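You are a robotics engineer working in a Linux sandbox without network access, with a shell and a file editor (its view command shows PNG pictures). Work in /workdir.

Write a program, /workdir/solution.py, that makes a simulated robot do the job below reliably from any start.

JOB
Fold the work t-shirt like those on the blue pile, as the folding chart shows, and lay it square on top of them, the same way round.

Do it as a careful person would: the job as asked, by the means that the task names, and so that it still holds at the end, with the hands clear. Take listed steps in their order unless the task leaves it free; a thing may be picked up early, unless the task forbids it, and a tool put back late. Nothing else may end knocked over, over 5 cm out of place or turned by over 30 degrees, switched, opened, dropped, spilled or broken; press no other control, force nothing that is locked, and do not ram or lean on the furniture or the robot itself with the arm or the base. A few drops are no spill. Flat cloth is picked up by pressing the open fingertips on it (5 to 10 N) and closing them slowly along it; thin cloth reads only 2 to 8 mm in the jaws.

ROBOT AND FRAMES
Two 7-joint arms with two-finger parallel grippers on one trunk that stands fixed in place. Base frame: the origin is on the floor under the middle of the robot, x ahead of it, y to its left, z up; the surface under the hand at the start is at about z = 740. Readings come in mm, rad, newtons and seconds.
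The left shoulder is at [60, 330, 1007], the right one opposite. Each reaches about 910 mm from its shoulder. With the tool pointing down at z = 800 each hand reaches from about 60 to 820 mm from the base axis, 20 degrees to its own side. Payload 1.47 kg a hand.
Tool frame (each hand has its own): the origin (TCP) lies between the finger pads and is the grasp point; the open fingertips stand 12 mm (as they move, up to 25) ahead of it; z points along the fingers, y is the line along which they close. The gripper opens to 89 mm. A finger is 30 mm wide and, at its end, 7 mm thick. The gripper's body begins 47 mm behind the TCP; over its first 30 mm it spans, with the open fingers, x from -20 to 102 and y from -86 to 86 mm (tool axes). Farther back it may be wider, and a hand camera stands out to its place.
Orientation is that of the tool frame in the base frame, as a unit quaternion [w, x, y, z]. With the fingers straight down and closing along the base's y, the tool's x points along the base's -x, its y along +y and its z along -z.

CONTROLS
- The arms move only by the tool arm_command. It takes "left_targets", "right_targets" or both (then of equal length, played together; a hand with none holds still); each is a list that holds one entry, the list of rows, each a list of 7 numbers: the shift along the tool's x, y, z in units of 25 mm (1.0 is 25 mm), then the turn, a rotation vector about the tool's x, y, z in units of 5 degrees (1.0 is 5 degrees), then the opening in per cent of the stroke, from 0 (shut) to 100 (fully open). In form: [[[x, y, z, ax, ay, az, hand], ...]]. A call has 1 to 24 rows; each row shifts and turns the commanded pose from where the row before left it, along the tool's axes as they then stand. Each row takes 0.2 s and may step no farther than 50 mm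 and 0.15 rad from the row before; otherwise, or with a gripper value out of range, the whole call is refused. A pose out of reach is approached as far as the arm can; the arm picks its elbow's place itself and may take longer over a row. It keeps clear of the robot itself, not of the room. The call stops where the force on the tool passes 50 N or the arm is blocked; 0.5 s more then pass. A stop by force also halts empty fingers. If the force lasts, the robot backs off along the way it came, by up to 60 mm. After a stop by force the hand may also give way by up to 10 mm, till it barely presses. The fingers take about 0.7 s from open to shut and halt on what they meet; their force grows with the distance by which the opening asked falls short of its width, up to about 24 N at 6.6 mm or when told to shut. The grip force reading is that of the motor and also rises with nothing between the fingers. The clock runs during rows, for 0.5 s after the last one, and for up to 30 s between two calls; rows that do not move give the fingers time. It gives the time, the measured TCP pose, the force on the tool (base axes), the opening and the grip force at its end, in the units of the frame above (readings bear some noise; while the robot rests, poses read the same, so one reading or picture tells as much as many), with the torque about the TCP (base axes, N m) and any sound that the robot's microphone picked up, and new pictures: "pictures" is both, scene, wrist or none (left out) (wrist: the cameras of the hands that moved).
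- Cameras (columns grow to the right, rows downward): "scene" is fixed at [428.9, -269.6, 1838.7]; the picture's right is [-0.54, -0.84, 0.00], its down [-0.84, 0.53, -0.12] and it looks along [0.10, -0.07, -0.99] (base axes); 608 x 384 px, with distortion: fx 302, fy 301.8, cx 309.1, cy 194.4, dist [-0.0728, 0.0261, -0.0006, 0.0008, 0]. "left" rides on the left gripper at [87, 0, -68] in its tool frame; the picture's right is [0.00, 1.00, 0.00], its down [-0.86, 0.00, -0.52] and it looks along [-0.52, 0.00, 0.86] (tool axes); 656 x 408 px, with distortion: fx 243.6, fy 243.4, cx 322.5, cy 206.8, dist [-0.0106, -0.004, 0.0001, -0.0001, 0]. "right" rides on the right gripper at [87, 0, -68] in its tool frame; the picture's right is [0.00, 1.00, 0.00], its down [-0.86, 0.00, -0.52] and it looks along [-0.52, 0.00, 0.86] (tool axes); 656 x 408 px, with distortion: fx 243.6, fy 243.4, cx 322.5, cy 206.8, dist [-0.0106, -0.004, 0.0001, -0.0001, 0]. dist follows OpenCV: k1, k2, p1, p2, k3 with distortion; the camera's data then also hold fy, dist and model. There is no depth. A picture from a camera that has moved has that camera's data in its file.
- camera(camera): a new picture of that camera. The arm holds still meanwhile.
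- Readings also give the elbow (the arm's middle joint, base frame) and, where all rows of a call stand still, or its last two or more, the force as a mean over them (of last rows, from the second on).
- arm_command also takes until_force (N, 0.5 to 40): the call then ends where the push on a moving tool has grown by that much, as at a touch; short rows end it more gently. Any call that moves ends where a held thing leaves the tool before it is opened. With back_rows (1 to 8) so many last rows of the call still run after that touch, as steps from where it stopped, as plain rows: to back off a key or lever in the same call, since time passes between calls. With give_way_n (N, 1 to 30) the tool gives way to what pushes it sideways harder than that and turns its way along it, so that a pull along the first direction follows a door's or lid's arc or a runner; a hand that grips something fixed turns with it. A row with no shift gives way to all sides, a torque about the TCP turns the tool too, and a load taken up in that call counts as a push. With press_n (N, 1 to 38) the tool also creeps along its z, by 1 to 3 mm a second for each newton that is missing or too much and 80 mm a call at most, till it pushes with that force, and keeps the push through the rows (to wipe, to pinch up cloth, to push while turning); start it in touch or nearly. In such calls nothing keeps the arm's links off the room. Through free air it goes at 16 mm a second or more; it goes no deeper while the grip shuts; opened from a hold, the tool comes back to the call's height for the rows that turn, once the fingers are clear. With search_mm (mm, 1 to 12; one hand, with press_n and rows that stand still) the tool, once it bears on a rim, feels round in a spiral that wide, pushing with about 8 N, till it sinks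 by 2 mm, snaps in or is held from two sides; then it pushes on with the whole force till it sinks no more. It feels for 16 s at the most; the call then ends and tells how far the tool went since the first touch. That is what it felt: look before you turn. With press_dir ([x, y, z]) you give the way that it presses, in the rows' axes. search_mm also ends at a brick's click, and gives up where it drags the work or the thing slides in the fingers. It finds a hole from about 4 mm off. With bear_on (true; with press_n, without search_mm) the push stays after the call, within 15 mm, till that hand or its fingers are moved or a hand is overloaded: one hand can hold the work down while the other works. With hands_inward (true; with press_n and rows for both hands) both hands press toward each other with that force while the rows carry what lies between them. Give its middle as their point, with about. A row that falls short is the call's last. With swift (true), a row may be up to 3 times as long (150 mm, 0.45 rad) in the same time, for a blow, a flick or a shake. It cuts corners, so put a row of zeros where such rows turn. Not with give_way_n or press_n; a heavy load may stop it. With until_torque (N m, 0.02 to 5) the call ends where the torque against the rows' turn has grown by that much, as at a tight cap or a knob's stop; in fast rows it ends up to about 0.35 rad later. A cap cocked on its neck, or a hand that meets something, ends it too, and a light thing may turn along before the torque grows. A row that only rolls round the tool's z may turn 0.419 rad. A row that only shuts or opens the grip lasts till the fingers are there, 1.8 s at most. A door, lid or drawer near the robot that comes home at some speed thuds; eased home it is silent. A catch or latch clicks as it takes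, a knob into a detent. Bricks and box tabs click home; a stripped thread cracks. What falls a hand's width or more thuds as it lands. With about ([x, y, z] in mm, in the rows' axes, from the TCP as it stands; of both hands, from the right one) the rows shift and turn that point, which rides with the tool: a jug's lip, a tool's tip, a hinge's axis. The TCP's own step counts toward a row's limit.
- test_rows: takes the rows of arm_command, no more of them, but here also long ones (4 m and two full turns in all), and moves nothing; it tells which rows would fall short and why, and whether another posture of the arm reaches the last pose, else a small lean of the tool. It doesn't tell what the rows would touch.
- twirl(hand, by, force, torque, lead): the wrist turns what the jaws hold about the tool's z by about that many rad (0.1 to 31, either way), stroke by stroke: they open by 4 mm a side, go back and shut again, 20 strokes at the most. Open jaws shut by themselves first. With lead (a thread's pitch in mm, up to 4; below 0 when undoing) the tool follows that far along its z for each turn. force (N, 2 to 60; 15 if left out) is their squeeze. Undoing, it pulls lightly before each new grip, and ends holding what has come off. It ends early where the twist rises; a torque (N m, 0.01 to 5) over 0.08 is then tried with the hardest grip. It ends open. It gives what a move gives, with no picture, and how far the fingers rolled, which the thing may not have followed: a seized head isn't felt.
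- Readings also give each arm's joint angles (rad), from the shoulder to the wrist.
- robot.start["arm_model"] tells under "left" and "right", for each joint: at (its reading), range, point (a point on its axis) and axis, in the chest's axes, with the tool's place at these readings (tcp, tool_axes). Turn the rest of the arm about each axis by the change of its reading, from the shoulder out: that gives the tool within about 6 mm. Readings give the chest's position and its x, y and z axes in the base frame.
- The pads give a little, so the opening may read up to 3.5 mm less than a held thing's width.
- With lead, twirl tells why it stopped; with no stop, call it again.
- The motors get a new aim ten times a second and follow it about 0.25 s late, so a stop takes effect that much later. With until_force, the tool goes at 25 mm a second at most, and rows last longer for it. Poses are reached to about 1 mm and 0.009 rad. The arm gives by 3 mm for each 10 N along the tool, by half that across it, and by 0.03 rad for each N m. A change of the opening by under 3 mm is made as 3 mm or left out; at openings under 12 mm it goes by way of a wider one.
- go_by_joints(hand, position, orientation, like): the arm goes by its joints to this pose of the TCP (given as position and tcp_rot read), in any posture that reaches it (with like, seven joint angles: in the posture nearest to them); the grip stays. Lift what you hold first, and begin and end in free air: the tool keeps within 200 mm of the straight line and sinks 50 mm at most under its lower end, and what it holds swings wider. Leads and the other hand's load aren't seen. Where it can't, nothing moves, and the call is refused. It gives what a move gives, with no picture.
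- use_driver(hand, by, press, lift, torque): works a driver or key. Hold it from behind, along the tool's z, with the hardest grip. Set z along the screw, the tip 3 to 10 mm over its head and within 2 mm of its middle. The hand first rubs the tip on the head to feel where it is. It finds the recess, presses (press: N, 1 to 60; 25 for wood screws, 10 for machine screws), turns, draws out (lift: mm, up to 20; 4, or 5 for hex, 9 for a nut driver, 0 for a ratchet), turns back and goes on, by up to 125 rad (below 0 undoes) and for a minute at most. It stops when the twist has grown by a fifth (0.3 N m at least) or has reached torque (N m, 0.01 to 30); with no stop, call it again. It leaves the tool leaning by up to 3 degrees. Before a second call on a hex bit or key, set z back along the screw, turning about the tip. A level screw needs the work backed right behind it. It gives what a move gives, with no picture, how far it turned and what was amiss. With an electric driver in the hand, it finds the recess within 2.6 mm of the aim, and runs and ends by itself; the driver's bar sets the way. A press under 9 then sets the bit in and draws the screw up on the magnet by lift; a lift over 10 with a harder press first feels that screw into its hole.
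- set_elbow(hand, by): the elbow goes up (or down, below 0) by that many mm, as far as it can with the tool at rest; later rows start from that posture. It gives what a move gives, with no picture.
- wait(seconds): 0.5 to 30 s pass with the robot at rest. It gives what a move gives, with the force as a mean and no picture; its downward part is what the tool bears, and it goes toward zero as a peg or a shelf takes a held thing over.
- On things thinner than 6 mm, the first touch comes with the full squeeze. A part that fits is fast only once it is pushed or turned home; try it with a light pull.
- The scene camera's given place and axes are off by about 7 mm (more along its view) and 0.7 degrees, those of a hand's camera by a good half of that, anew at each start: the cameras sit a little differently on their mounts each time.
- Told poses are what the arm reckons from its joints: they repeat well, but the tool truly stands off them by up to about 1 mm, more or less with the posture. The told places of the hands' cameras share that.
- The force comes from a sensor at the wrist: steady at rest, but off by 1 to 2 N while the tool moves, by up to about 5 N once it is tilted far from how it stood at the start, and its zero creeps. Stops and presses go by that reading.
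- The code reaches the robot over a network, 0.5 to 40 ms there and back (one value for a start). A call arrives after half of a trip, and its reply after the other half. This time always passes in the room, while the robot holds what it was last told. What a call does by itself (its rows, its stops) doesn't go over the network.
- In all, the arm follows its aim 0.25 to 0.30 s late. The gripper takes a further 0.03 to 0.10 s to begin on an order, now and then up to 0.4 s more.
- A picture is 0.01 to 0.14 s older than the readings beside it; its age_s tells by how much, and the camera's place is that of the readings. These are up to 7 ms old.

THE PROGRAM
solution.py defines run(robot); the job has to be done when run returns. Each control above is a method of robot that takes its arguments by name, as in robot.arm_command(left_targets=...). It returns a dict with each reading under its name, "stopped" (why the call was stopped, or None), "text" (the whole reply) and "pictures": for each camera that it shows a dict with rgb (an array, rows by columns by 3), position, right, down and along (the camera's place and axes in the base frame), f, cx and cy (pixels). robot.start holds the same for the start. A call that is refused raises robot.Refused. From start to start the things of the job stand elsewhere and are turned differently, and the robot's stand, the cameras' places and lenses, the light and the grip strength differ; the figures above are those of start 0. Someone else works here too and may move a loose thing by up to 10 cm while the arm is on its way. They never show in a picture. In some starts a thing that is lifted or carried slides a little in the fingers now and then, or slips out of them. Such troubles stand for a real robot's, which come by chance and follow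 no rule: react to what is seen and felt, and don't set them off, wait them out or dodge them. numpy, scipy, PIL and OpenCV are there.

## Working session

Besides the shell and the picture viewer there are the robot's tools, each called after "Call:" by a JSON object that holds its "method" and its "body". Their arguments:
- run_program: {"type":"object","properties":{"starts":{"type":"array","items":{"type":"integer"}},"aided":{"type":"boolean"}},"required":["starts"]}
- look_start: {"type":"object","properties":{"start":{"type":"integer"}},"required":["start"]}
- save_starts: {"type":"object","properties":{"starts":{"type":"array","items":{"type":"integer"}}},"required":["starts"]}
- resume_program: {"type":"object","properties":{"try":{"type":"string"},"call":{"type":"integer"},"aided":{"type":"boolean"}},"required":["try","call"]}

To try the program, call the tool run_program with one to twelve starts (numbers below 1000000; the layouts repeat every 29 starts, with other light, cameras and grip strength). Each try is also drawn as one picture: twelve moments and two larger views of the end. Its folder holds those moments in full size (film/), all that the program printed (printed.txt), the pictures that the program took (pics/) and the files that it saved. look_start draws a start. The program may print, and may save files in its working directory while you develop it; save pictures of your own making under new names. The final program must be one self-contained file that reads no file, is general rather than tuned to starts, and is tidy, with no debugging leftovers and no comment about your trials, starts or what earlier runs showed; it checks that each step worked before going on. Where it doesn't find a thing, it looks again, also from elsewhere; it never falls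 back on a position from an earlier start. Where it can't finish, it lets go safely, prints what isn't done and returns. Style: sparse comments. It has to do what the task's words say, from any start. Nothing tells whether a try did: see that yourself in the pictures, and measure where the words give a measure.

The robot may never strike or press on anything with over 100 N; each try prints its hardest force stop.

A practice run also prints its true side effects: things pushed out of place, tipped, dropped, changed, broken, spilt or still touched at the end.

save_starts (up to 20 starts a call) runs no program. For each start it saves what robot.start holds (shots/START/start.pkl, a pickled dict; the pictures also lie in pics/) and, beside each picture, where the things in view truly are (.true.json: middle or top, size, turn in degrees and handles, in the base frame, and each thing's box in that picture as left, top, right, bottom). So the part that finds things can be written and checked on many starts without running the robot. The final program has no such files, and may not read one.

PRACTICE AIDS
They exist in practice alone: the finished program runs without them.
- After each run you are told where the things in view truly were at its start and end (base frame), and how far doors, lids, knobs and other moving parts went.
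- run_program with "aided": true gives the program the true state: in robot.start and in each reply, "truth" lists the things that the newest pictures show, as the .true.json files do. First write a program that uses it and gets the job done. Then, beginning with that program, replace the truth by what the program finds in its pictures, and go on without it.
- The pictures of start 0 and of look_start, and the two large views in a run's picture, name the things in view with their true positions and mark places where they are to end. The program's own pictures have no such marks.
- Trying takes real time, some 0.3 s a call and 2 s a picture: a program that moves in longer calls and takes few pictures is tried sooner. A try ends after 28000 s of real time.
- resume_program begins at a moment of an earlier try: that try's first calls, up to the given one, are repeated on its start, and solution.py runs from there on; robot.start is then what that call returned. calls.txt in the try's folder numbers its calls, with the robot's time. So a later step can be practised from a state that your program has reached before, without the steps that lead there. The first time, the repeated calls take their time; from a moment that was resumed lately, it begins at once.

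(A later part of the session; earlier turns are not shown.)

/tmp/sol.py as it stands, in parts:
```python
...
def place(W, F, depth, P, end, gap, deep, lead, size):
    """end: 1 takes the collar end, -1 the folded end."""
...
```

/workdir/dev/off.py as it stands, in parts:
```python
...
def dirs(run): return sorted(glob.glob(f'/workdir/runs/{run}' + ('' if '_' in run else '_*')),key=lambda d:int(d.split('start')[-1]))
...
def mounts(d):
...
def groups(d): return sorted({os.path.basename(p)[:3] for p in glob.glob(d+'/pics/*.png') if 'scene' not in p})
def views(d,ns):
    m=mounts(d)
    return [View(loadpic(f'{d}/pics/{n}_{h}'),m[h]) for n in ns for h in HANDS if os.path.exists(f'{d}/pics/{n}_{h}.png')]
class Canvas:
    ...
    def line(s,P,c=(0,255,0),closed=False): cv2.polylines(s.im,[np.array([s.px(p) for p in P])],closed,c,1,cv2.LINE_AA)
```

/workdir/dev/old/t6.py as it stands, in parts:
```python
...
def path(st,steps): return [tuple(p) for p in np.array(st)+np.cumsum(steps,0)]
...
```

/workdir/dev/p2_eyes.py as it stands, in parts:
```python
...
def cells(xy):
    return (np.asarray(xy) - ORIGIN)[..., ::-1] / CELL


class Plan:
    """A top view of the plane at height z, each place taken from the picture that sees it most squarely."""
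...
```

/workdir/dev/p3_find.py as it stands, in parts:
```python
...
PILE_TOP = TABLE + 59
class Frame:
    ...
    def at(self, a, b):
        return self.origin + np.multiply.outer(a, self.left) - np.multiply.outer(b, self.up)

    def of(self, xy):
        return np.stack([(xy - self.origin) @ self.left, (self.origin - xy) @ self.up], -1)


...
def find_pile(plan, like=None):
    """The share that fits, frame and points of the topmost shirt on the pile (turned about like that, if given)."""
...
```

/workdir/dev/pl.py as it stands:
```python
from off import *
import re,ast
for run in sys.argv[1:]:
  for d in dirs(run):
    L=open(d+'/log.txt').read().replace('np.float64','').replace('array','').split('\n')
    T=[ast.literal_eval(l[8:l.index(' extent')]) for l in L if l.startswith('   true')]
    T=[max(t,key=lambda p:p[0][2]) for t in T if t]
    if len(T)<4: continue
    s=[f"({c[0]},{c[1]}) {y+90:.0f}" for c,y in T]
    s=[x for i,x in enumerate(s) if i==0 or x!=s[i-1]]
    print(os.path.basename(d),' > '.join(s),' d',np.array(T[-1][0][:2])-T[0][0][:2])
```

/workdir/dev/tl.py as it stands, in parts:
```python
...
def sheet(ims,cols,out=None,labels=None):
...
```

Call:
{"method": "run_program", "body": {"starts": [1177,1178,1179,1180,1181,1182,1183,1184,1185,1186,1187,1188]}}

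```text
start 1177: the program ran to its end; ended at 347 s after 120 calls; force stops 0; side effects: ws pile was pushed out of place; picture: runs/049_start1177/film.png
truly, at the start (base frame, mm): work t-shirt middle [486.0, 18.0, 751.0], its own corners (two of the hem, then the upper outer ends) [[631.0, 68.0, 766.0], [367.0, 101.0, 790.0], [666.0, -239.0, 741.0], [300.0, 284.0, 741.0]], the middle of its top edge [638.0, 142.0, 742.0], 47% lying open; folded work t-shirt middle [479.0, -540.0, 789.0], turned -103.0 degrees; folded work t-shirt middle [494.0, -546.0, 769.0], turned -102.0 degrees
truly, at the end (base frame, mm): work t-shirt middle [410.0, -515.0, 811.0], its own corners (two of the hem, then the upper outer ends) [[557.0, -485.0, 808.0], [495.0, -610.0, 804.0], [508.0, -556.0, 816.0], [508.0, -545.0, 814.0]], the middle of its top edge [571.0, -612.0, 800.0], 30% lying open
Trying again: the pile has not come to its place.
Trying again: the pile has not come to its place.
Stopped: the pile has not come to its place. Not done: slide the pile back to its place.

start 1178: the program ran to its end; ended at 308 s after 99 calls; force stops 0; side effects: none; picture: runs/049_start1178/film.png
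truly, at the start (base frame, mm): work t-shirt middle [474.0, -65.0, 751.0], its own corners (two of the hem, then the upper outer ends) [[620.0, -19.0, 766.0], [357.0, 21.0, 790.0], [647.0, -327.0, 741.0], [295.0, 206.0, 741.0]], the middle of its top edge [629.0, 55.0, 742.0], 47% lying open; folded work t-shirt middle [479.0, -612.0, 789.0], turned -95.0 degrees; folded work t-shirt middle [496.0, -618.0, 769.0], turned -94.0 degrees; folded work t-shirt middle [489.0, -615.0, 749.0], turned -97.0 degrees
truly, at the end (base frame, mm): work t-shirt middle [454.0, -612.0, 813.0], its own corners (two of the hem, then the upper outer ends) [[581.0, -586.0, 809.0], [546.0, -684.0, 806.0], [569.0, -683.0, 810.0], [544.0, -613.0, 810.0]], the middle of its top edge [647.0, -621.0, 800.0], 30% lying open; folded work t-shirt middle [469.0, -611.0, 789.0], turned -96.0 degrees; folded work t-shirt middle [486.0, -617.0, 769.0], turned -95.0 degrees
The shirt lies folded on the pile.

start 1179: the program ran to its end; ended at 296 s after 94 calls; force stops 0; side effects: none; picture: runs/049_start1179/film.png
truly, at the start (base frame, mm): work t-shirt middle [530.0, -23.0, 751.0], its own corners (two of the hem, then the upper outer ends) [[678.0, 18.0, 766.0], [416.0, 68.0, 790.0], [694.0, -290.0, 741.0], [361.0, 255.0, 741.0]], the middle of its top edge [689.0, 92.0, 742.0], 47% lying open
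truly, at the end (base frame, mm): work t-shirt middle [524.0, -594.0, 811.0], its own corners (two of the hem, then the upper outer ends) [[658.0, -548.0, 806.0], [667.0, -657.0, 809.0], [608.0, -570.0, 804.0], [615.0, -599.0, 815.0]], the middle of its top edge [699.0, -597.0, 800.0], 29% lying open; folded work t-shirt middle [537.0, -594.0, 789.0], turned -91.0 degrees; folded work t-shirt middle [553.0, -592.0, 769.0], turned -90.0 degrees
The shirt lies folded on the pile.

start 1180: the program ran to its end; ended at 312 s after 103 calls; force stops 0; side effects: none; picture: runs/049_start1180/film.png
truly, at the start (base frame, mm): work t-shirt middle [453.0, -121.0, 751.0], its own corners (two of the hem, then the upper outer ends) [[603.0, -91.0, 766.0], [346.0, -23.0, 790.0], [598.0, -399.0, 741.0], [303.0, 167.0, 741.0]], the middle of its top edge [620.0, -18.0, 742.0], 47% lying open; folded work t-shirt middle [435.0, -609.0, 789.0], turned -88.0 degrees; folded work t-shirt middle [450.0, -605.0, 769.0], turned -87.0 degrees; folded work t-shirt middle [444.0, -603.0, 749.0], turned -90.0 degrees
truly, at the end (base frame, mm): work t-shirt middle [420.0, -615.0, 814.0], its own corners (two of the hem, then the upper outer ends) [[555.0, -518.0, 803.0], [524.0, -678.0, 801.0], [510.0, -613.0, 812.0], [515.0, -595.0, 820.0]], the middle of its top edge [610.0, -613.0, 800.0], 30% lying open; folded work t-shirt middle [438.0, -606.0, 789.0], turned -89.0 degrees; folded work t-shirt middle [454.0, -602.0, 769.0], turned -88.0 degrees
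The shirt lies folded on the pile.

start 1181: the program ran to its end; ended at 301 s after 94 calls; force stops 0; side effects: none; picture: runs/049_start1181/film.png
truly, at the start (base frame, mm): work t-shirt middle [460.0, -82.0, 751.0], its own corners (two of the hem, then the upper outer ends) [[612.0, -65.0, 766.0], [363.0, 25.0, 790.0], [580.0, -372.0, 741.0], [338.0, 219.0, 741.0]], the middle of its top edge [636.0, 6.0, 742.0], 47% lying open; folded work t-shirt middle [465.0, -642.0, 789.0], turned -96.0 degrees; folded work t-shirt middle [482.0, -650.0, 769.0], turned -95.0 degrees; folded work t-shirt middle [476.0, -646.0, 749.0], turned -98.0 degrees
truly, at the end (base frame, mm): work t-shirt middle [444.0, -643.0, 811.0], its own corners (two of the hem, then the upper outer ends) [[598.0, -597.0, 804.0], [551.0, -745.0, 803.0], [550.0, -652.0, 802.0], [536.0, -655.0, 816.0]], the middle of its top edge [629.0, -656.0, 800.0], 30% lying open; folded work t-shirt middle [452.0, -636.0, 789.0], turned -97.0 degrees; folded work t-shirt middle [469.0, -644.0, 769.0], turned -96.0 degrees
The shirt lies folded on the pile.

start 1182: the program ran to its end; ended at 315 s after 100 calls; force stops 0; side effects: none; picture: runs/049_start1182/film.png
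truly, at the start (base frame, mm): work t-shirt middle [447.0, -110.0, 751.0], its own corners (two of the hem, then the upper outer ends) [[600.0, -95.0, 766.0], [351.0, -1.0, 790.0], [562.0, -402.0, 741.0], [329.0, 193.0, 741.0]], the middle of its top edge [624.0, -25.0, 742.0], 47% lying open
truly, at the end (base frame, mm): work t-shirt middle [417.0, -661.0, 814.0], its own corners (two of the hem, then the upper outer ends) [[584.0, -572.0, 803.0], [529.0, -732.0, 813.0], [509.0, -691.0, 824.0], [503.0, -656.0, 819.0]], the middle of its top edge [592.0, -700.0, 800.0], 29% lying open; folded work t-shirt middle [438.0, -663.0, 789.0], turned -98.0 degrees; folded work t-shirt middle [454.0, -671.0, 769.0], turned -97.0 degrees
The shirt lies folded on the pile.

start 1183: the program ran to its end; ended at 315 s after 100 calls; force stops 0; side effects: none; picture: runs/049_start1183/film.png
truly, at the start (base frame, mm): work t-shirt middle [476.0, 64.0, 751.0], its own corners (two of the hem, then the upper outer ends) [[629.0, 57.0, 766.0], [396.0, 185.0, 790.0], [550.0, -241.0, 741.0], [400.0, 380.0, 741.0]], the middle of its top edge [663.0, 124.0, 742.0], 47% lying open
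truly, at the end (base frame, mm): work t-shirt middle [415.0, -520.0, 811.0], its own corners (two of the hem, then the upper outer ends) [[555.0, -481.0, 803.0], [522.0, -601.0, 804.0], [519.0, -557.0, 811.0], [520.0, -520.0, 813.0]], the middle of its top edge [602.0, -558.0, 801.0], 31% lying open; folded work t-shirt middle [428.0, -511.0, 789.0], turned -101.0 degrees; folded work t-shirt middle [444.0, -519.0, 769.0], turned -99.0 degrees
The shirt lies folded on the pile.

start 1184: the program ran to its end; ended at 336 s after 108 calls; force stops 0; side effects: none; picture: runs/049_start1184/film.png
truly, at the start (base frame, mm): work t-shirt middle [474.0, -70.0, 751.0], its own corners (two of the hem, then the upper outer ends) [[626.0, -52.0, 766.0], [375.0, 36.0, 790.0], [597.0, -359.0, 741.0], [347.0, 229.0, 741.0]], the middle of its top edge [649.0, 20.0, 742.0], 47% lying open; folded work t-shirt middle [453.0, -651.0, 789.0], turned -96.0 degrees; folded work t-shirt middle [469.0, -659.0, 769.0], turned -95.0 degrees; folded work t-shirt middle [463.0, -656.0, 749.0], turned -97.0 degrees; folding chart middle [817.0, -600.0, 875.0], turned -98.0 degrees
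truly, at the end (base frame, mm): work t-shirt middle [432.0, -659.0, 810.0], its own corners (two of the hem, then the upper outer ends) [[576.0, -607.0, 805.0], [572.0, -743.0, 804.0], [512.0, -655.0, 804.0], [512.0, -675.0, 818.0]], the middle of its top edge [612.0, -689.0, 800.0], 30% lying open; folded work t-shirt middle [447.0, -651.0, 789.0], turned -97.0 degrees; folded work t-shirt middle [463.0, -658.0, 769.0], turned -96.0 degrees
The shirt lies folded on the pile.

start 1185: the program ran to its end; ended at 359 s after 116 calls; force stops 0; side effects: none; picture: runs/049_start1185/film.png
truly, at the start (base frame, mm): work t-shirt middle [415.0, -47.0, 751.0], its own corners (two of the hem, then the upper outer ends) [[569.0, -42.0, 766.0], [326.0, 66.0, 790.0], [514.0, -345.0, 741.0], [314.0, 261.0, 741.0]], the middle of its top edge [597.0, 27.0, 742.0], 47% lying open; folded work t-shirt middle [449.0, -582.0, 789.0], turned -92.0 degrees; folded work t-shirt middle [466.0, -583.0, 769.0], turned -90.0 degrees; folded work t-shirt middle [460.0, -581.0, 749.0], turned -93.0 degrees
truly, at the end (base frame, mm): work t-shirt middle [440.0, -585.0, 812.0], its own corners (two of the hem, then the upper outer ends) [[594.0, -505.0, 804.0], [566.0, -658.0, 805.0], [538.0, -607.0, 806.0], [530.0, -582.0, 808.0]], the middle of its top edge [627.0, -582.0, 800.0], 30% lying open; folded work t-shirt middle [456.0, -579.0, 789.0], turned -93.0 degrees; folded work t-shirt middle [473.0, -580.0, 769.0], turned -92.0 degrees
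The shirt lies folded on the pile.

start 1186: the program ran to its end; ended at 311 s after 99 calls; force stops 0; side effects: none; picture: runs/049_start1186/film.png
truly, at the start (base frame, mm): work t-shirt middle [445.0, 27.0, 751.0], its own corners (two of the hem, then the upper outer ends) [[596.0, 52.0, 766.0], [341.0, 128.0, 790.0], [582.0, -256.0, 741.0], [304.0, 319.0, 741.0]], the middle of its top edge [615.0, 125.0, 742.0], 47% lying open; folded work t-shirt middle [422.0, -459.0, 789.0], turned -88.0 degrees; folded work t-shirt middle [437.0, -455.0, 769.0], turned -87.0 degrees; folded work t-shirt middle [431.0, -453.0, 749.0], turned -90.0 degrees
truly, at the end (base frame, mm): work t-shirt middle [420.0, -448.0, 813.0], its own corners (two of the hem, then the upper outer ends) [[539.0, -366.0, 804.0], [559.0, -517.0, 803.0], [535.0, -457.0, 807.0], [503.0, -422.0, 821.0]], the middle of its top edge [610.0, -422.0, 801.0], 29% lying open; folded work t-shirt middle [431.0, -451.0, 789.0], turned -87.0 degrees; folded work t-shirt middle [446.0, -445.0, 769.0], turned -86.0 degrees
The shirt lies folded on the pile.

start 1187: the program ran to its end; ended at 309 s after 98 calls; force stops 0; side effects: none; picture: runs/049_start1187/film.png
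truly, at the start (base frame, mm): work t-shirt middle [527.0, -84.0, 751.0], its own corners (two of the hem, then the upper outer ends) [[677.0, -54.0, 766.0], [420.0, 14.0, 790.0], [672.0, -362.0, 741.0], [378.0, 204.0, 741.0]], the middle of its top edge [694.0, 19.0, 742.0], 47% lying open
truly, at the end (base frame, mm): work t-shirt middle [458.0, -607.0, 813.0], its own corners (two of the hem, then the upper outer ends) [[600.0, -511.0, 804.0], [580.0, -678.0, 803.0], [561.0, -623.0, 820.0], [559.0, -601.0, 825.0]], the middle of its top edge [639.0, -627.0, 802.0], 30% lying open; folded work t-shirt middle [471.0, -614.0, 789.0], turned -95.0 degrees; folded work t-shirt middle [488.0, -618.0, 769.0], turned -94.0 degrees
The shirt lies folded on the pile.

start 1188: the program ran to its end; ended at 321 s after 106 calls; force stops 0; side effects: none; picture: runs/049_start1188/film.png
truly, at the start (base frame, mm): work t-shirt middle [433.0, -54.0, 751.0], its own corners (two of the hem, then the upper outer ends) [[581.0, -17.0, 766.0], [322.0, 39.0, 790.0], [590.0, -326.0, 741.0], [271.0, 228.0, 741.0]], the middle of its top edge [595.0, 56.0, 742.0], 47% lying open
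truly, at the end (base frame, mm): work t-shirt middle [444.0, -662.0, 814.0], its own corners (two of the hem, then the upper outer ends) [[586.0, -551.0, 804.0], [536.0, -731.0, 807.0], [552.0, -662.0, 804.0], [524.0, -621.0, 822.0]], the middle of its top edge [628.0, -626.0, 800.0], 30% lying open; folded work t-shirt middle [462.0, -650.0, 789.0], turned -83.0 degrees; folded work t-shirt middle [477.0, -641.0, 769.0], turned -82.0 degrees
The shirt lies folded on the pile.
```

```bash
cd /workdir/runs/049_start1177; cat printed.txt; tail -45 calls.txt | cut -c1-200; ls pics | tail -40 | tr '\n' ' '; ls film
```

```text
Trying again: the pile has not come to its place.
Trying again: the pile has not come to its place.
Stopped: the pile has not come to its place. Not done: slide the pile back to its place.
76 220.3 s arm_command
77 222.1 s arm_command
78 227.4 s arm_command
79 229.0 s arm_command
80 231.3 s arm_command
81 234.2 s go_by_joints
82 236.4 s go_by_joints
83 238.3 s arm_command
84 239.7 s arm_command
85 240.7 s arm_command
86 242.9 s arm_command
87 247.4 s arm_command
88 252.8 s arm_command
89 256.3 s arm_command
90 260.3 s arm_command
91 262.7 s arm_command
92 265.0 s arm_command
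93 268.6 s arm_command
94 271.0 s arm_command
95 273.9 s arm_command
96 278.0 s arm_command
97 292.2 s arm_command
98 294.2 s arm_command
99 296.9 s arm_command
100 302.5 s arm_command
101 305.0 s arm_command
102 309.2 s arm_command
103 316.4 s arm_command
104 319.0 s arm_command
105 325.2 s arm_command
106 326.8 s arm_command
107 328.9 s arm_command
108 329.8 s go_by_joints
109 331.5 s arm_command
110 332.5 s go_by_joints
111 334.1 s arm_command
112 336.0 s arm_command
113 336.8 s go_by_joints
114 338.6 s arm_command
115 339.5 s go_by_joints
116 341.3 s arm_command
117 343.3 s arm_command
118 344.3 s go_by_joints
119 346.0 s arm_command
120 346.9 s go_by_joints
082_left.json 082_left.png 082_right.json 082_right.png 086_left.json 086_left.png 086_right.json 086_right.png 090_left.json 090_left.png 090_right.json 090_right.png 094_right.json 094_right.png 095_right.json 095_right.png 104_right.json 104_right.png 105_left.json 105_left.png 105_right.json 105_right.png 109_left.json 109_left.png 109_right.json 109_right.png 121_left.json 121_left.png 121_right.json 121_right.png 122_right.json 122_right.png 129_right.json 129_right.png 137_right.json 137_right.png 142_right.json 142_right.png 148_right.json 148_right.png 00_0s.png
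01_16s.png
02_43s.png
03_67s.png
04_93s.png
05_114s.png
06_137s.png
07_161s.png
08_200s.png
09_247s.png
10_294s.png
11_347s.png
```

View /workdir/runs/049_start1177/film.png

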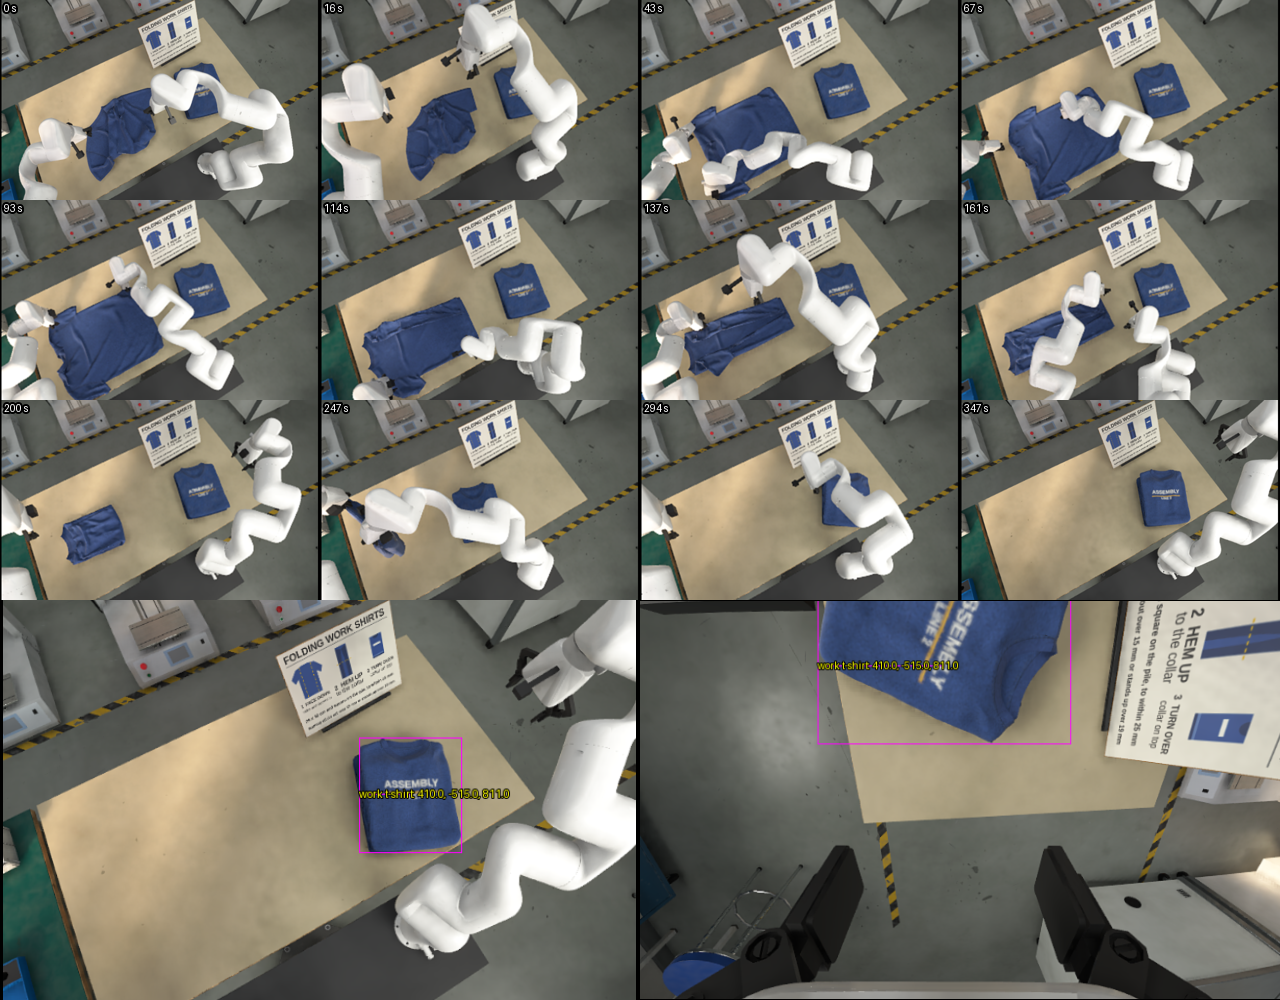

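```bash
cd /workdir/dev; cat > pp.py <<'EOF'
from off import *
# pp.py dir: pile as found in each right-only picture
d='/workdir/runs/'+sys.argv[1]
ims=[];labs=[]
for g in groups(d):
    if os.path.exists(f'{d}/pics/{g}_left.png'): continue
    V=views(d,[g])
    out=[]
    for z in (PILE_TOP-20,PILE_TOP+10):
        plan=Plan(V,z); s,P,pts=find_pile(plan,0)
        out.append((round(s,2),P and P.at(0,178).round(),P and round(P.angle,1)))
    print(g,V[0].place.round(),out)
    c=Canvas(plan,(180,760),(-800,0),2.0)
    if P: c.line([P.at(a,b) for a,b in ((-140,0),(140,0),(140,362),(-140,362))],closed=True)
    ims.append(c.im);labs.append(g)
sheet(ims,3,'/workdir/v/a.png',labs)
EOF
python3 pp.py 049_start1177; python3 pl.py 044 048 2>&1 | head -80
```

```text
094 [ 478. -529. 1292.] [(np.float64(0.91), array([ 480., -540.]), np.float64(-12.7)), (np.float64(0.54), array([ 471., -529.]), np.float64(-13.8))]
095 [ 479. -528. 1291.] [(np.float64(0.91), array([ 480., -540.]), np.float64(-12.7)), (np.float64(0.53), array([ 471., -529.]), np.float64(-13.8))]
104 [ 472. -209. 1294.] [(np.float64(0.91), array([ 482., -228.]), np.float64(-13.5)), (np.float64(0.55), array([ 470., -231.]), np.float64(-12.0))]
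122 [ 486. -219. 1293.] [(np.float64(0.46), array([ 487., -254.]), np.float64(-19.5)), (np.float64(0.65), array([ 481., -242.]), np.float64(-20.0))]
129 [ 480. -528. 1291.] [(np.float64(0.46), array([ 410., -550.]), np.float64(-36.5)), (np.float64(0.64), array([ 411., -536.]), np.float64(-36.5))]
137 [ 479. -527. 1291.] [(np.float64(0.48), array([ 431., -538.]), np.float64(-26.5)), (np.float64(0.65), array([ 429., -527.]), np.float64(-26.6))]
142 [ 474. -550. 1289.] [(np.float64(0.51), array([ 433., -537.]), np.float64(-25.9)), (np.float64(0.58), array([ 430., -526.]), np.float64(-26.5))]
148 [ 393. -576. 1293.] [(np.float64(0.51), array([ 436., -535.]), np.float64(-26.1)), (np.float64(0.61), array([ 428., -524.]), np.float64(-26.9))]
044_start1153 (448,-668) -6 > (470,-233) -5 > (469,-233) -5 > (452,-668) -7  d [4 0]
044_start1154 (441,-514) -10 > (471,-216) -9 > (470,-216) -9 > (436,-513) -11  d [-5  1]
044_start1155 (453,-651) -6 > (469,-204) -5 > (448,-651) -7  d [-5  0]
044_start1156 (449,-582) -2 > (458,-182) 0 > (453,-581) -3  d [4 1]
044_start1157 (422,-459) 2 > (454,-222) 4 > (440,-450) 2  d [18  9]
044_start1158 (474,-619) -4 > (473,-203) -4 > (470,-616) -6  d [-4  3]
044_start1159 (438,-655) 9 > (452,-234) 10 > (454,-653) 9  d [16  2]
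044_start1160 (526,-617) 4 > (499,-203) 4 > (498,-203) 4 > (518,-617) 2  d [-8  0]
044_start1161 (427,-587) 0 > (462,-171) 1 > (461,-171) 1 > (433,-582) -2  d [6 5]
044_start1162 (449,-570) 11 > (455,-232) 13 > (460,-559) 11  d [11 11]
044_start1163 (560,-534) 6 > (510,-205) 7 > (576,-531) 5  d [16  3]
044_start1164 (426,-569) -2 > (460,-237) -1 > (459,-237) -1 > (428,-563) -4  d [2 6]
048_start1165 (526,-477) 4 > (500,-222) 5 > (515,-474) 4  d [-11   3]
048_start1166 (446,-517) -7 > (468,-223) -6 > (449,-512) -7  d [3 5]
048_start1167 (469,-556) 5 > (462,-224) 5 > (486,-551) 3  d [17  5]
048_start1168 (520,-564) -5 > (481,-208) -5 > (511,-559) -6  d [-9  5]
048_start1169 (460,-512) -6 > (470,-218) -5 > (446,-505) -7  d [-14   7]
048_start1170 (414,-558) -2 > (451,-231) 0 > (420,-557) -2  d [6 1]
048_start1171 (489,-524) -5 > (477,-202) -5 > (454,-518) -10  d [-35   6]
048_start1172 (457,-532) 3 > (460,-228) 5 > (451,-535) 2  d [-6 -3]
048_start1173 (417,-509) -4 > (457,-230) -2 > (420,-508) -5  d [3 1]
048_start1174 (542,-546) -7 > (508,-220) -7 > (530,-544) -8  d [-12   2]
048_start1175 (422,-544) -3 > (459,-223) -2 > (419,-539) -3  d [-3  5]
048_start1176 (453,-574) -9 > (473,-219) -8 > (441,-571) -10  d [-12   3]
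```

View /workdir/v/a.png

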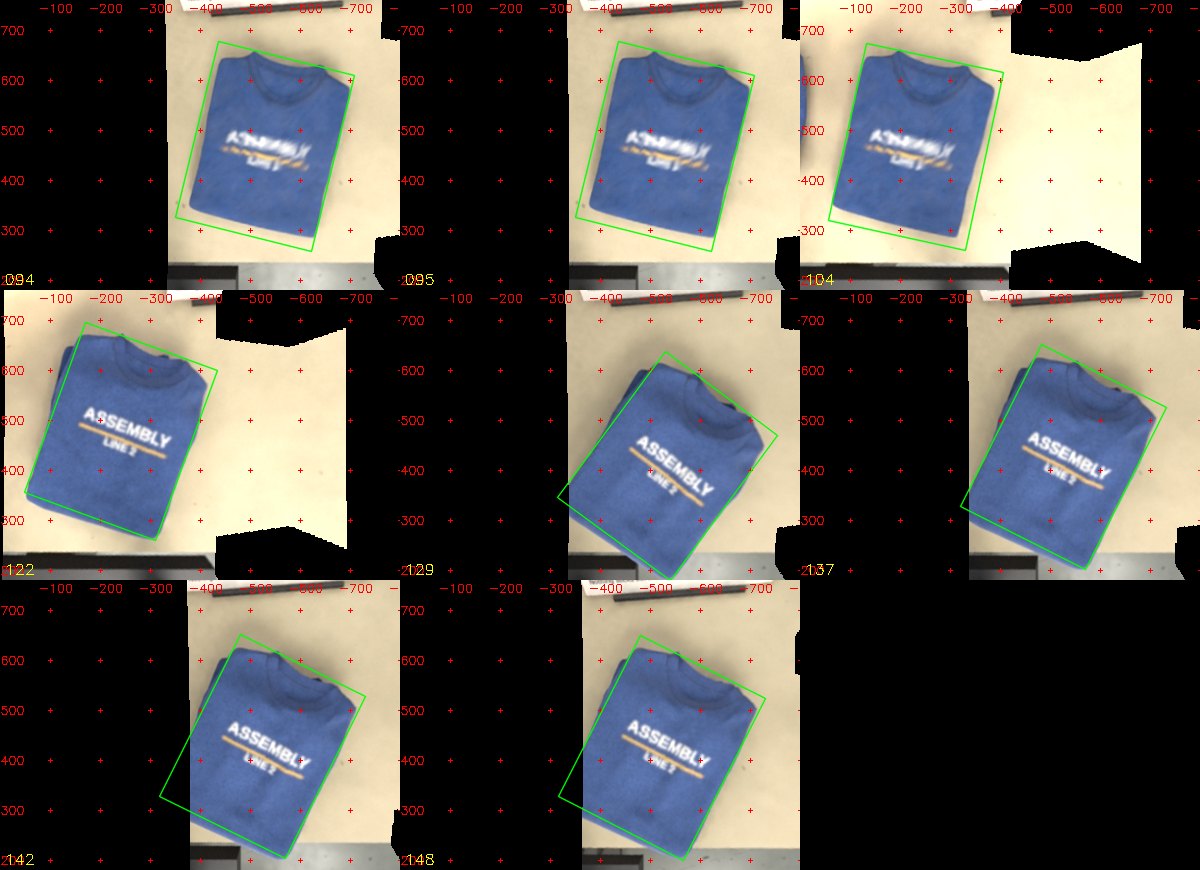

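```bash
cd /workdir/dev; cat tab.py; python3 tab.py 044 048; sed -n '/-- turn_over/,/-- slide_pile/p' ../runs/048_start1171/log.txt | cut -c1-250
```

```text
from off import *
import re,ast
for run in sys.argv[1:]:
  for d in dirs(run):
    L=open(d+'/log.txt').read().replace('np.float64','').replace('array','').split('\n')
    C=[l for l in L if l.startswith('centre')]
    T=[json.loads(l[5:]) for l in L if l.startswith('   T')]
    if len(C)<3 or not T: continue
    def parse(l):
        m=re.match(r'centre \[\s*(\S+)\s+(\S+)\s*\] (\S+) (\[\[.*\]\]) (\[.*\])',l); return Frame((float(m[1]),float(m[2])),float(m[3])),np.array(ast.literal_eval(m[4])),ast.literal_eval(m[5])
    F0,w0,e0=parse(C[0]); F2,w2,e2=parse(C[-1])
    k=next(i for i,l in enumerate(L) if l.startswith('-- turn_over')); k0=next(i for i,l in enumerate(L) if l.startswith('-- fold_hem'))
    def neck(l): return np.array(ast.literal_eval(re.findall(r'\[[-\d, ]+\]',l)[-1]))[:2]
    g0=[l for l in L[k0:] if l.startswith('grip')][0]; g2=[l for l in L[k:] if l.startswith('grip')]
    v=[float(x) for x in re.findall(r'-?\d+\.?\d*',[l for l in L[:k] if l.startswith('pile')][-1])]
    P=Frame(np.array(v[:2])+178*unit(v[2]),v[2]); t=T[0]['shirt']
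    c=P.of(np.array(t['corners'])[:,:2]); c=c[np.argsort(c[:,1])]; sh=np.sort(c[:2,0])[::-1]; fo=np.sort(c[2:,0])[::-1]
    print(os.path.basename(d)[9:],'table w',(w0[:,0]-w0[:,1]),'neck %3d'%F0.of(neck(g0))[0],'| packet',w2.ravel(),'end',e2,'neck %3d'%F2.of(neck(g2[0]))[0],'| hang %3d'%-P.of(neck(g2[-1]))[0],'| pile (near+) neck %3d'%-P.of(np.array(t['neck'][:2]))[0],'sh',-sh[::-1].round(),'w %d'%(sh[0]-sh[1]))
1153 table w [285 282 264 238 211] neck -47 | packet [ 134 -140  146 -140  136 -137] end [362, 360, 351] neck -49 | hang -26 | pile (near+) neck -37 sh [ 142. -141.] w 283
1154 table w [266 261 259 246 239] neck   0 | packet [ 132 -133  132 -130  133 -134] end [369, 372, 367] neck  -1 | hang   2 | pile (near+) neck  -5 sh [ 133. -127.] w 260
1155 table w [279 280 270 244 222] neck   0 | packet [ 140 -138  137 -139  141 -138] end [356, 366, 357] neck  -5 | hang -21 | pile (near+) neck -26 sh [ 118. -154.] w 271
1156 table w [264 272 246 241 238] neck   4 | packet [ 131 -131  135 -138  136 -136] end [368, 374, 365] neck   2 | hang   6 | pile (near+) neck   0 sh [ 133. -150.] w 283
1157 table w [271 279 270 244 234] neck  -1 | packet [ 134 -136  139 -136  145 -143] end [356, 359, 350] neck   1 | hang   0 | pile (near+) neck  -7 sh [ 147. -152.] w 298
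1158 table w [267 276 277 261 239] neck  15 | packet [ 132 -127  131 -140  140 -140] end [366, 377, 367] neck  14 | hang  11 | pile (near+) neck   0 sh [ 143. -139.] w 282
1159 table w [268 274 264 240 226] neck  -5 | packet [ 135 -135  138 -136  139 -141] end [348, 353, 347] neck   1 | hang   1 | pile (near+) neck  -2 sh [ 158. -159.] w 317
1160 table w [260 269 279 268 240] neck   4 | packet [ 124 -132  134 -130  140 -142] end [366, 376, 369] neck   3 | hang  -4 | pile (near+) neck   9 sh [ 139. -134.] w 272
1161 table w [253 249 253 231 227] neck   7 | packet [ 123 -124  129 -130  128 -131] end [351, 355, 352] neck  -6 | hang  -8 | pile (near+) neck  -5 sh [ 142. -135.] w 276
1162 table w [274 272 269 250 236] neck   5 | packet [ 135 -134  133 -136  138 -138] end [353, 364, 355] neck   5 | hang   2 | pile (near+) neck   5 sh [ 145. -141.] w 286
1163 table w [256 262 258 246 232] neck   3 | packet [ 123 -127  129 -125  129 -133] end [362, 369, 364] neck   3 | hang   7 | pile (near+) neck  -5 sh [ 135. -147.] w 281
1164 table w [279 275 271 250 238] neck   6 | packet [ 135 -138  136 -137  129 -138] end [348, 359, 352] neck   8 | hang   4 | pile (near+) neck  22 sh [ 164. -119.] w 283
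1165 table w [275 272 264 251 226] neck  12 | packet [ 136 -136  136 -131  136 -138] end [344, 355, 356] neck  16 | hang  22 | pile (near+) neck  27 sh [ 159. -112.] w 270
1166 table w [268 268 256 238 230] neck  -7 | packet [ 130 -135  137 -135  132 -136] end [360, 364, 358] neck  -5 | hang -10 | pile (near+) neck   3 sh [ 160. -143.] w 303
1167 table w [262 276 271 251 237] neck  14 | packet [ 131 -128  131 -136  141 -138] end [366, 373, 372] neck   4 | hang   2 | pile (near+) neck  -6 sh [ 146. -152.] w 297
1168 table w [266 270 268 249 232] neck   1 | packet [ 132 -136  135 -136  140 -141] end [361, 362, 353] neck   4 | hang  21 | pile (near+) neck  32 sh [ 149. -133.] w 281
1169 table w [265 273 273 253 239] neck   1 | packet [ 132 -131  134 -137  140 -144] end [354, 364, 353] neck   0 | hang  -9 | pile (near+) neck  -8 sh [ 140. -145.] w 284
1170 table w [277 288 279 268 234] neck  18 | packet [ 138 -136  134 -140  140 -140] end [355, 368, 358] neck  12 | hang  -2 | pile (near+) neck   9 sh [ 151. -132.] w 282
1171 table w [273 276 268 242 228] neck   1 | packet [ 138 -133  138 -142  141 -138] end [354, 366, 364] neck   6 | hang   6 | pile (near+) neck  15 sh [ 159. -141.] w 299
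1172 table w [268 265 261 245 239] neck  -2 | packet [ 132 -136  131 -133  131 -132] end [377, 382, 372] neck  -2 | hang  11 | pile (near+) neck   4 sh [ 137. -138.] w 274
1173 table w [266 270 268 246 239] neck   0 | packet [ 130 -136  139 -134  140 -140] end [360, 372, 360] neck  -1 | hang   4 | pile (near+) neck  -1 sh [ 134. -131.] w 265
1174 table w [271 269 270 256 233] neck   9 | packet [ 134 -136  136 -134  136 -138] end [350, 360, 351] neck  11 | hang   2 | pile (near+) neck   3 sh [ 131. -150.] w 280
1175 table w [269 270 264 238 236] neck   0 | packet [ 134 -131  134 -135  138 -137] end [367, 372, 364] neck   3 | hang  12 | pile (near+) neck   2 sh [ 135. -151.] w 286
1176 table w [262 267 259 242 235] neck  -6 | packet [ 130 -131  133 -131  132 -133] end [369, 374, 368] neck -10 | hang -15 | pile (near+) neck  -7 sh [ 136. -137.] w 273
-- turn_over t=232
swivel {'left': 10, 'right': 2}
swivel after {'left': 10, 'right': 11}
centre [554. 413.] 84.2 [[138, -133], [138, -142], [141, -138]] [354, 366, 364]
pinch [([416.0, 111.0], 0), ([627.0, 101.0], 0)]
grip     t=246 real=1416 l w=10.8 miss=11.7 | r w=10.4 miss=9.5 [[558, 329, 747], [539, 324, 754], [569, 263, 751], [675, 256, 752]] [546, 398, 742] 786.0
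grip     t=251 real=1511 l w=8.0 miss=1.6 | r w=9.6 miss=2.6 [[598, 314, 910], [490, 291, 909], [542, 279, 949], [683, 357, 975]] [545, 283, 846] 1209.0
grip     t=259 real=1645 l w=7.6 miss=0.4 | r w=8.8 miss=0.7 [[740, -183, 915], [716, -294, 900], [738, -240, 941], [754, -94, 970]] [772, -233, 854] 1205.0
swivel {'left': 3, 'right': 14}
swivel after {'left': 24, 'right': 33}
-- slide_pile True t=272
```

```bash
cd /workdir/dev; cat > fu.py <<'EOF'
from off import *
# fu.py RUN: packet on the pile right after it was laid, with the pile's top shirt as found just before (needs no log)
ims=[];labs=[]
for d in [x for r in sys.argv[1:] for x in dirs(r)]:
    G=groups(d); solo=[not os.path.exists(f'{d}/pics/{g}_left.png') for g in G]
    k=max(i for i,s in enumerate(solo) if not s and any(solo[i:]) and any(solo[:i]) and views(d,[G[i]])[0].place[2]>1200)
    before=max(i for i in range(k) if solo[i]); after=min(i for i in range(k,len(G)) if solo[i])
    s,P,_=find_pile(Plan(views(d,[G[before]]),PILE_TOP-20),0)
    plan=Plan(views(d,[G[after]]),float(os.environ.get('Z',812)))
    s2,Q,_=find_pile(Plan(views(d,[G[after]]),PILE_TOP+10),0)
    res=float(os.environ.get('RES',1.25))
    a,b=np.meshgrid(np.arange(200,-200,-res),np.arange(-50,420,res))
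    uv=cells(P.origin+a[...,None]*P.left-b[...,None]*P.up).astype(np.float32)
    med=np.median(plan.rgb[plan.cloth].max(1))
    im=np.ascontiguousarray(np.clip(255*(cv2.remap(plan.rgb,uv,None,cv2.INTER_CUBIC).clip(0)*(160/med)/255)**0.9,0,255).astype(np.uint8)[...,::-1])
    px=lambda a,b:(int((200-a)/res),int((b+50)/res))
    cv2.rectangle(im,px(143,-8),px(-143,364),(0,255,0),1)
    print(os.path.basename(d),G[before],G[after],'pile %.1f'%P.angle,'packet turn %.1f'%(Q.angle-P.angle),'neck',P.of(Q.at(0,0)).round(),'foot',P.of(Q.at(0,362)).round(),round(s2,2))
    ims.append(im);labs.append(os.path.basename(d)[4:])
sheet(ims,int(os.environ.get('C',4)),'/workdir/v/a.png',labs)
EOF
python3 fu.py 049
```

```text
049_start1177 104 122 pile -13.5 packet turn -6.5 neck [-34.  -0.] foot [  7. 359.] 0.65
049_start1178 105 122 pile -4.1 packet turn 0.6 neck [  6. -10.] foot [  2. 352.] 0.73
049_start1179 098 115 pile 1.1 packet turn 3.3 neck [21.  6.] foot [  1. 367.] 0.71
049_start1180 106 125 pile 3.8 packet turn -0.4 neck [-4. -5.] foot [ -1. 357.] 0.68
049_start1181 099 116 pile -4.9 packet turn -0.1 neck [ 1. -8.] foot [  2. 354.] 0.64
049_start1182 105 122 pile -5.6 packet turn -3.3 neck [-12.   6.] foot [  9. 368.] 0.78
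049_start1183 105 123 pile -7.7 packet turn -0.7 neck [ -8. -11.] foot [ -3. 351.] 0.64
049_start1184 115 132 pile -4.5 packet turn -1.2 neck [-12.   2.] foot [ -4. 364.] 0.68
049_start1185 125 141 pile -0.1 packet turn 1.9 neck [10. -1.] foot [ -2. 361.] 0.69
049_start1186 104 122 pile 4.8 packet turn 1.9 neck [11. -9.] foot [ -2. 353.] 0.68
049_start1187 104 122 pile -2.6 packet turn 0.7 neck [12. -1.] foot [  8. 361.] 0.76
049_start1188 111 130 pile 10.3 packet turn 0.2 neck [-2.  1.] foot [ -3. 363.] 0.69
```

View /workdir/v/a.png

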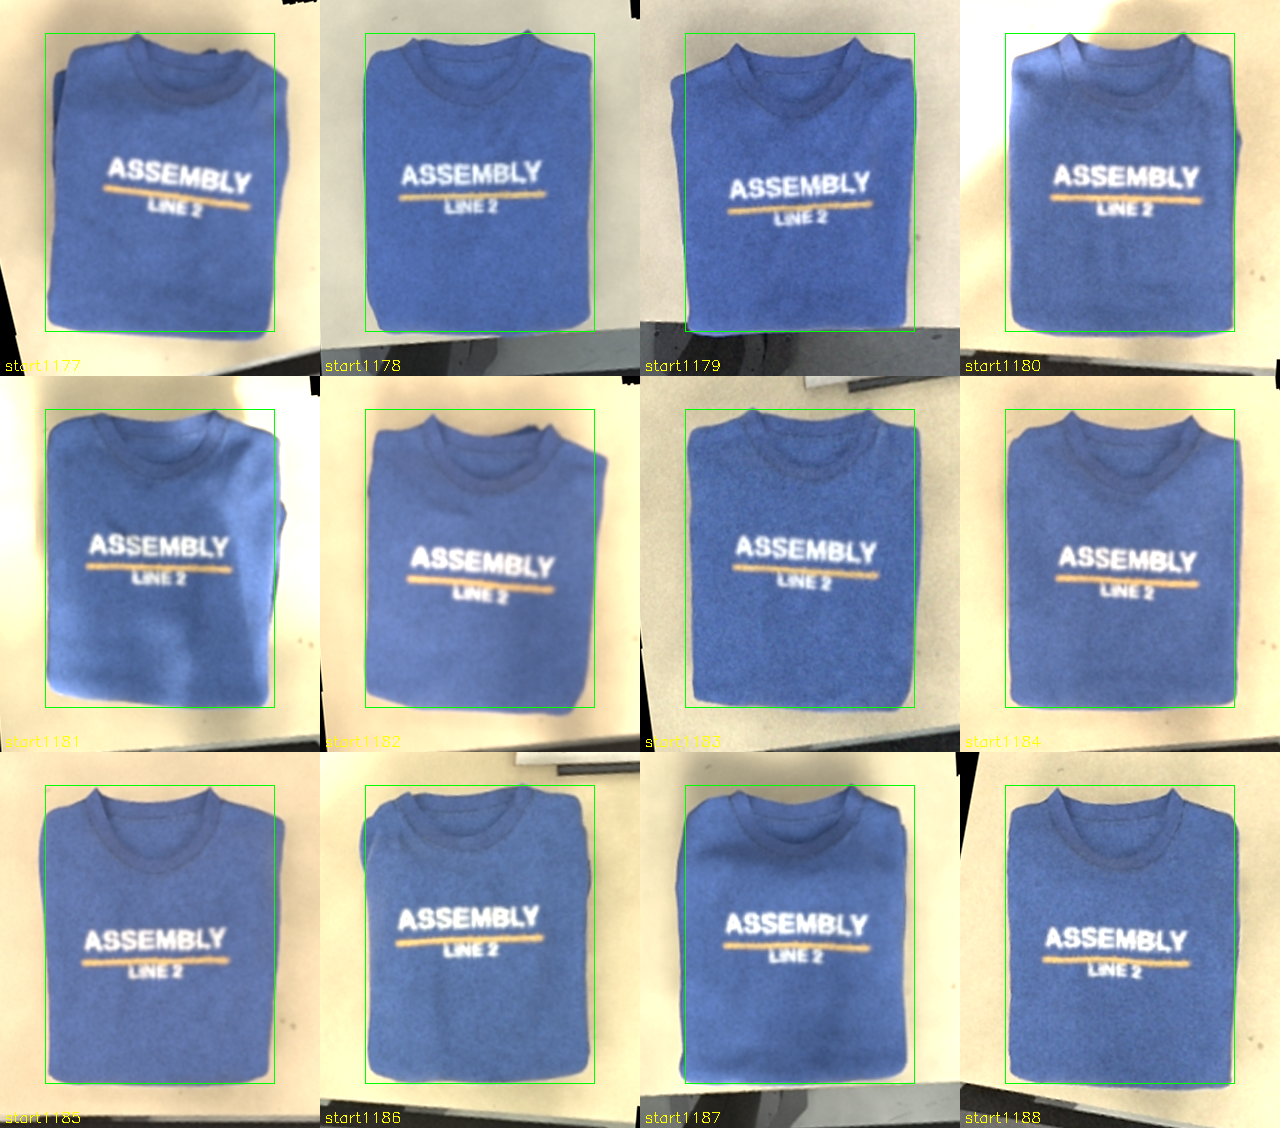

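```bash
cd /workdir/dev; cat exp.py | head -60; cat tl.py | head -60; python3 - <<'EOF'
from off import *
d='/workdir/runs/049_start1177'
s,P,_=find_pile(Plan(views(d,['104']),PILE_TOP-20),0); print(P.origin.tolist(),P.angle)
s,P,_=find_pile(Plan(views(d,['094']),PILE_TOP-20),0); print(P.origin.tolist(),P.angle)
print({h:m.tolist() for h,m in mounts(d).items()})
EOF
```

```text
def run(robot):
    W = Folder(robot); A = W.arms
    F = W.shirt = Frame((491, 504), 90.1); W.near = 200
    a, lack, top = 128, 76, np.interp(128, *LAID_LINE.T)
    first, low = top + 2 * lack + 20, TABLE + 6.5
    hold = standing("right", pose(F.at(0.8 * a, 450), 0, -180, 30, 12 * F.up), TABLE - 1)
    off, high = {"right": changed(hold, z=800)}, low + 0.14 * lack
    def brush(b, z, lean, gap=0):
        return {"left": pose(F.at(a, b), z, 180, gap, lean * F.up)}
    A.at["left"] = brush(first + 5, 770, 10)["left"]; A.at["right"] = changed(hold, z=hold[2] + 8)
    def tell():
        log("  ", F.of(A.at["left"][:2]).round(), "z %.1f" % (A.at["left"][2] - TABLE), "true z %.1f" % (A.read_pose("left", 180, A.gap("left"))[2] - TABLE), "w", A.gap("left"), "L", A.force("left"), "R", A.force("right"), A.reply["stopped"])
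    A.move({"left": A.at["left"]}); tell()
    A.move(brush(first, low + 1, 10) | {"right": hold, "rows": 2}); tell()
    A.move(brush(top + 1.6 * lack, low, 10), brush(top + 0.9 * lack, high, 5), brush(top - 25, high - 2, -10), step=25, skips=0, until_force=SNAG); tell()
    b = F.of(A.at["left"][:2])[1] + (8 if A.reply["stopped"] else -15)
    A.move(brush(b, 785, 0, 20), brush(b, 815, 0, 20) | off, step=25)
    W.achieve(W.open_shoulders)
import json, pickle, numpy as np, cv2, glob, os
def loadpic(path):
    path=path.replace('.png','').replace('.json','')
    c=json.load(open(path+'.json'))
    for k in ('position','right','down','along','dist'): c[k]=np.array(c[k],float)
    c['rgb']=cv2.imread(path+'.png')[...,::-1].copy()
    return c
def project(c,P):
    d=np.asarray(P,float)-c['position']
    z=d@c['along']; zz=np.where(z>1,z,np.nan)
    x=d@c['right']/zz; y=d@c['down']/zz
    k1,k2,p1,p2,k3=c['dist']; r2=x*x+y*y
    r2=np.where(r2<3.2,r2,np.nan)
    s=1+k1*r2+k2*r2*r2+k3*r2**3
    xd=x*s+2*p1*x*y+p2*(r2+2*x*x); yd=y*s+p1*(r2+2*y*y)+2*p2*x*y
    return np.stack([c['f']*xd+c['cx'],c['fy']*yd+c['cy']],-1)
def ortho(c,z=742,x=(100,1150),y=(-1000,700),res=2.0,grid=True):
    xs=np.arange(x[1],x[0],-res); ys=np.arange(y[1],y[0],-res)
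    X,Y=np.meshgrid(xs,ys,indexing='ij')
    uv=np.nan_to_num(project(c,np.stack([X,Y,X*0+z],-1)),nan=-10).astype(np.float32)
    im=cv2.remap(c['rgb'][...,::-1].copy(),uv[...,0],uv[...,1],cv2.INTER_CUBIC)
    if grid: drawgrid(im,x,y,res)
    return im
def drawgrid(im,x,y,res):
    for gx in range(int(np.ceil(x[0]/100))*100,int(x[1]),100):
        r=int((x[1]-gx)/res); cv2.putText(im,str(gx),(0,r+4),0,0.4,(0,0,255),1)
        for gy in range(int(np.ceil(y[0]/100))*100,int(y[1]),100):
            cv2.drawMarker(im,(int((y[1]-gy)/res),r),(0,0,255),cv2.MARKER_CROSS,5)
    for gy in range(int(np.ceil(y[0]/100))*100,int(y[1]),100):
        cv2.putText(im,str(gy),(int((y[1]-gy)/res)-12,12),0,0.4,(0,0,255),1)
def sheet(ims,cols,out=None,labels=None):
    h=max(i.shape[0] for i in ims); w=max(i.shape[1] for i in ims)
    rows=-(-len(ims)//cols); S=np.zeros((rows*h,cols*w,3),np.uint8)
    for k,i in enumerate(ims):
        i=i.copy()
        if labels: cv2.putText(i,str(labels[k]),(4,i.shape[0]-6),0,0.5,(0,255,255),1)
        S[k//cols*h:k//cols*h+i.shape[0],k%cols*w:k%cols*w+i.shape[1]]=i
    if out: cv2.imwrite(out,S)
    return S
[655.3521156516559, -269.4818219459875] -13.456433838663793
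[653.8528998053439, -579.6159059821757] -12.711435405903343
{'left': [1.3650950626243483, -0.11943950706311389, 0.6212866344479792, -0.0007622926700170669, 0.0009742063895578011, 0.0008959265295603908], 'right': [1.63349248847915, 3.3138012070006693, -3.6076053885093984, -0.00018666158782971662, -0.0009029323186806568, -0.00046699245005424724]}
```

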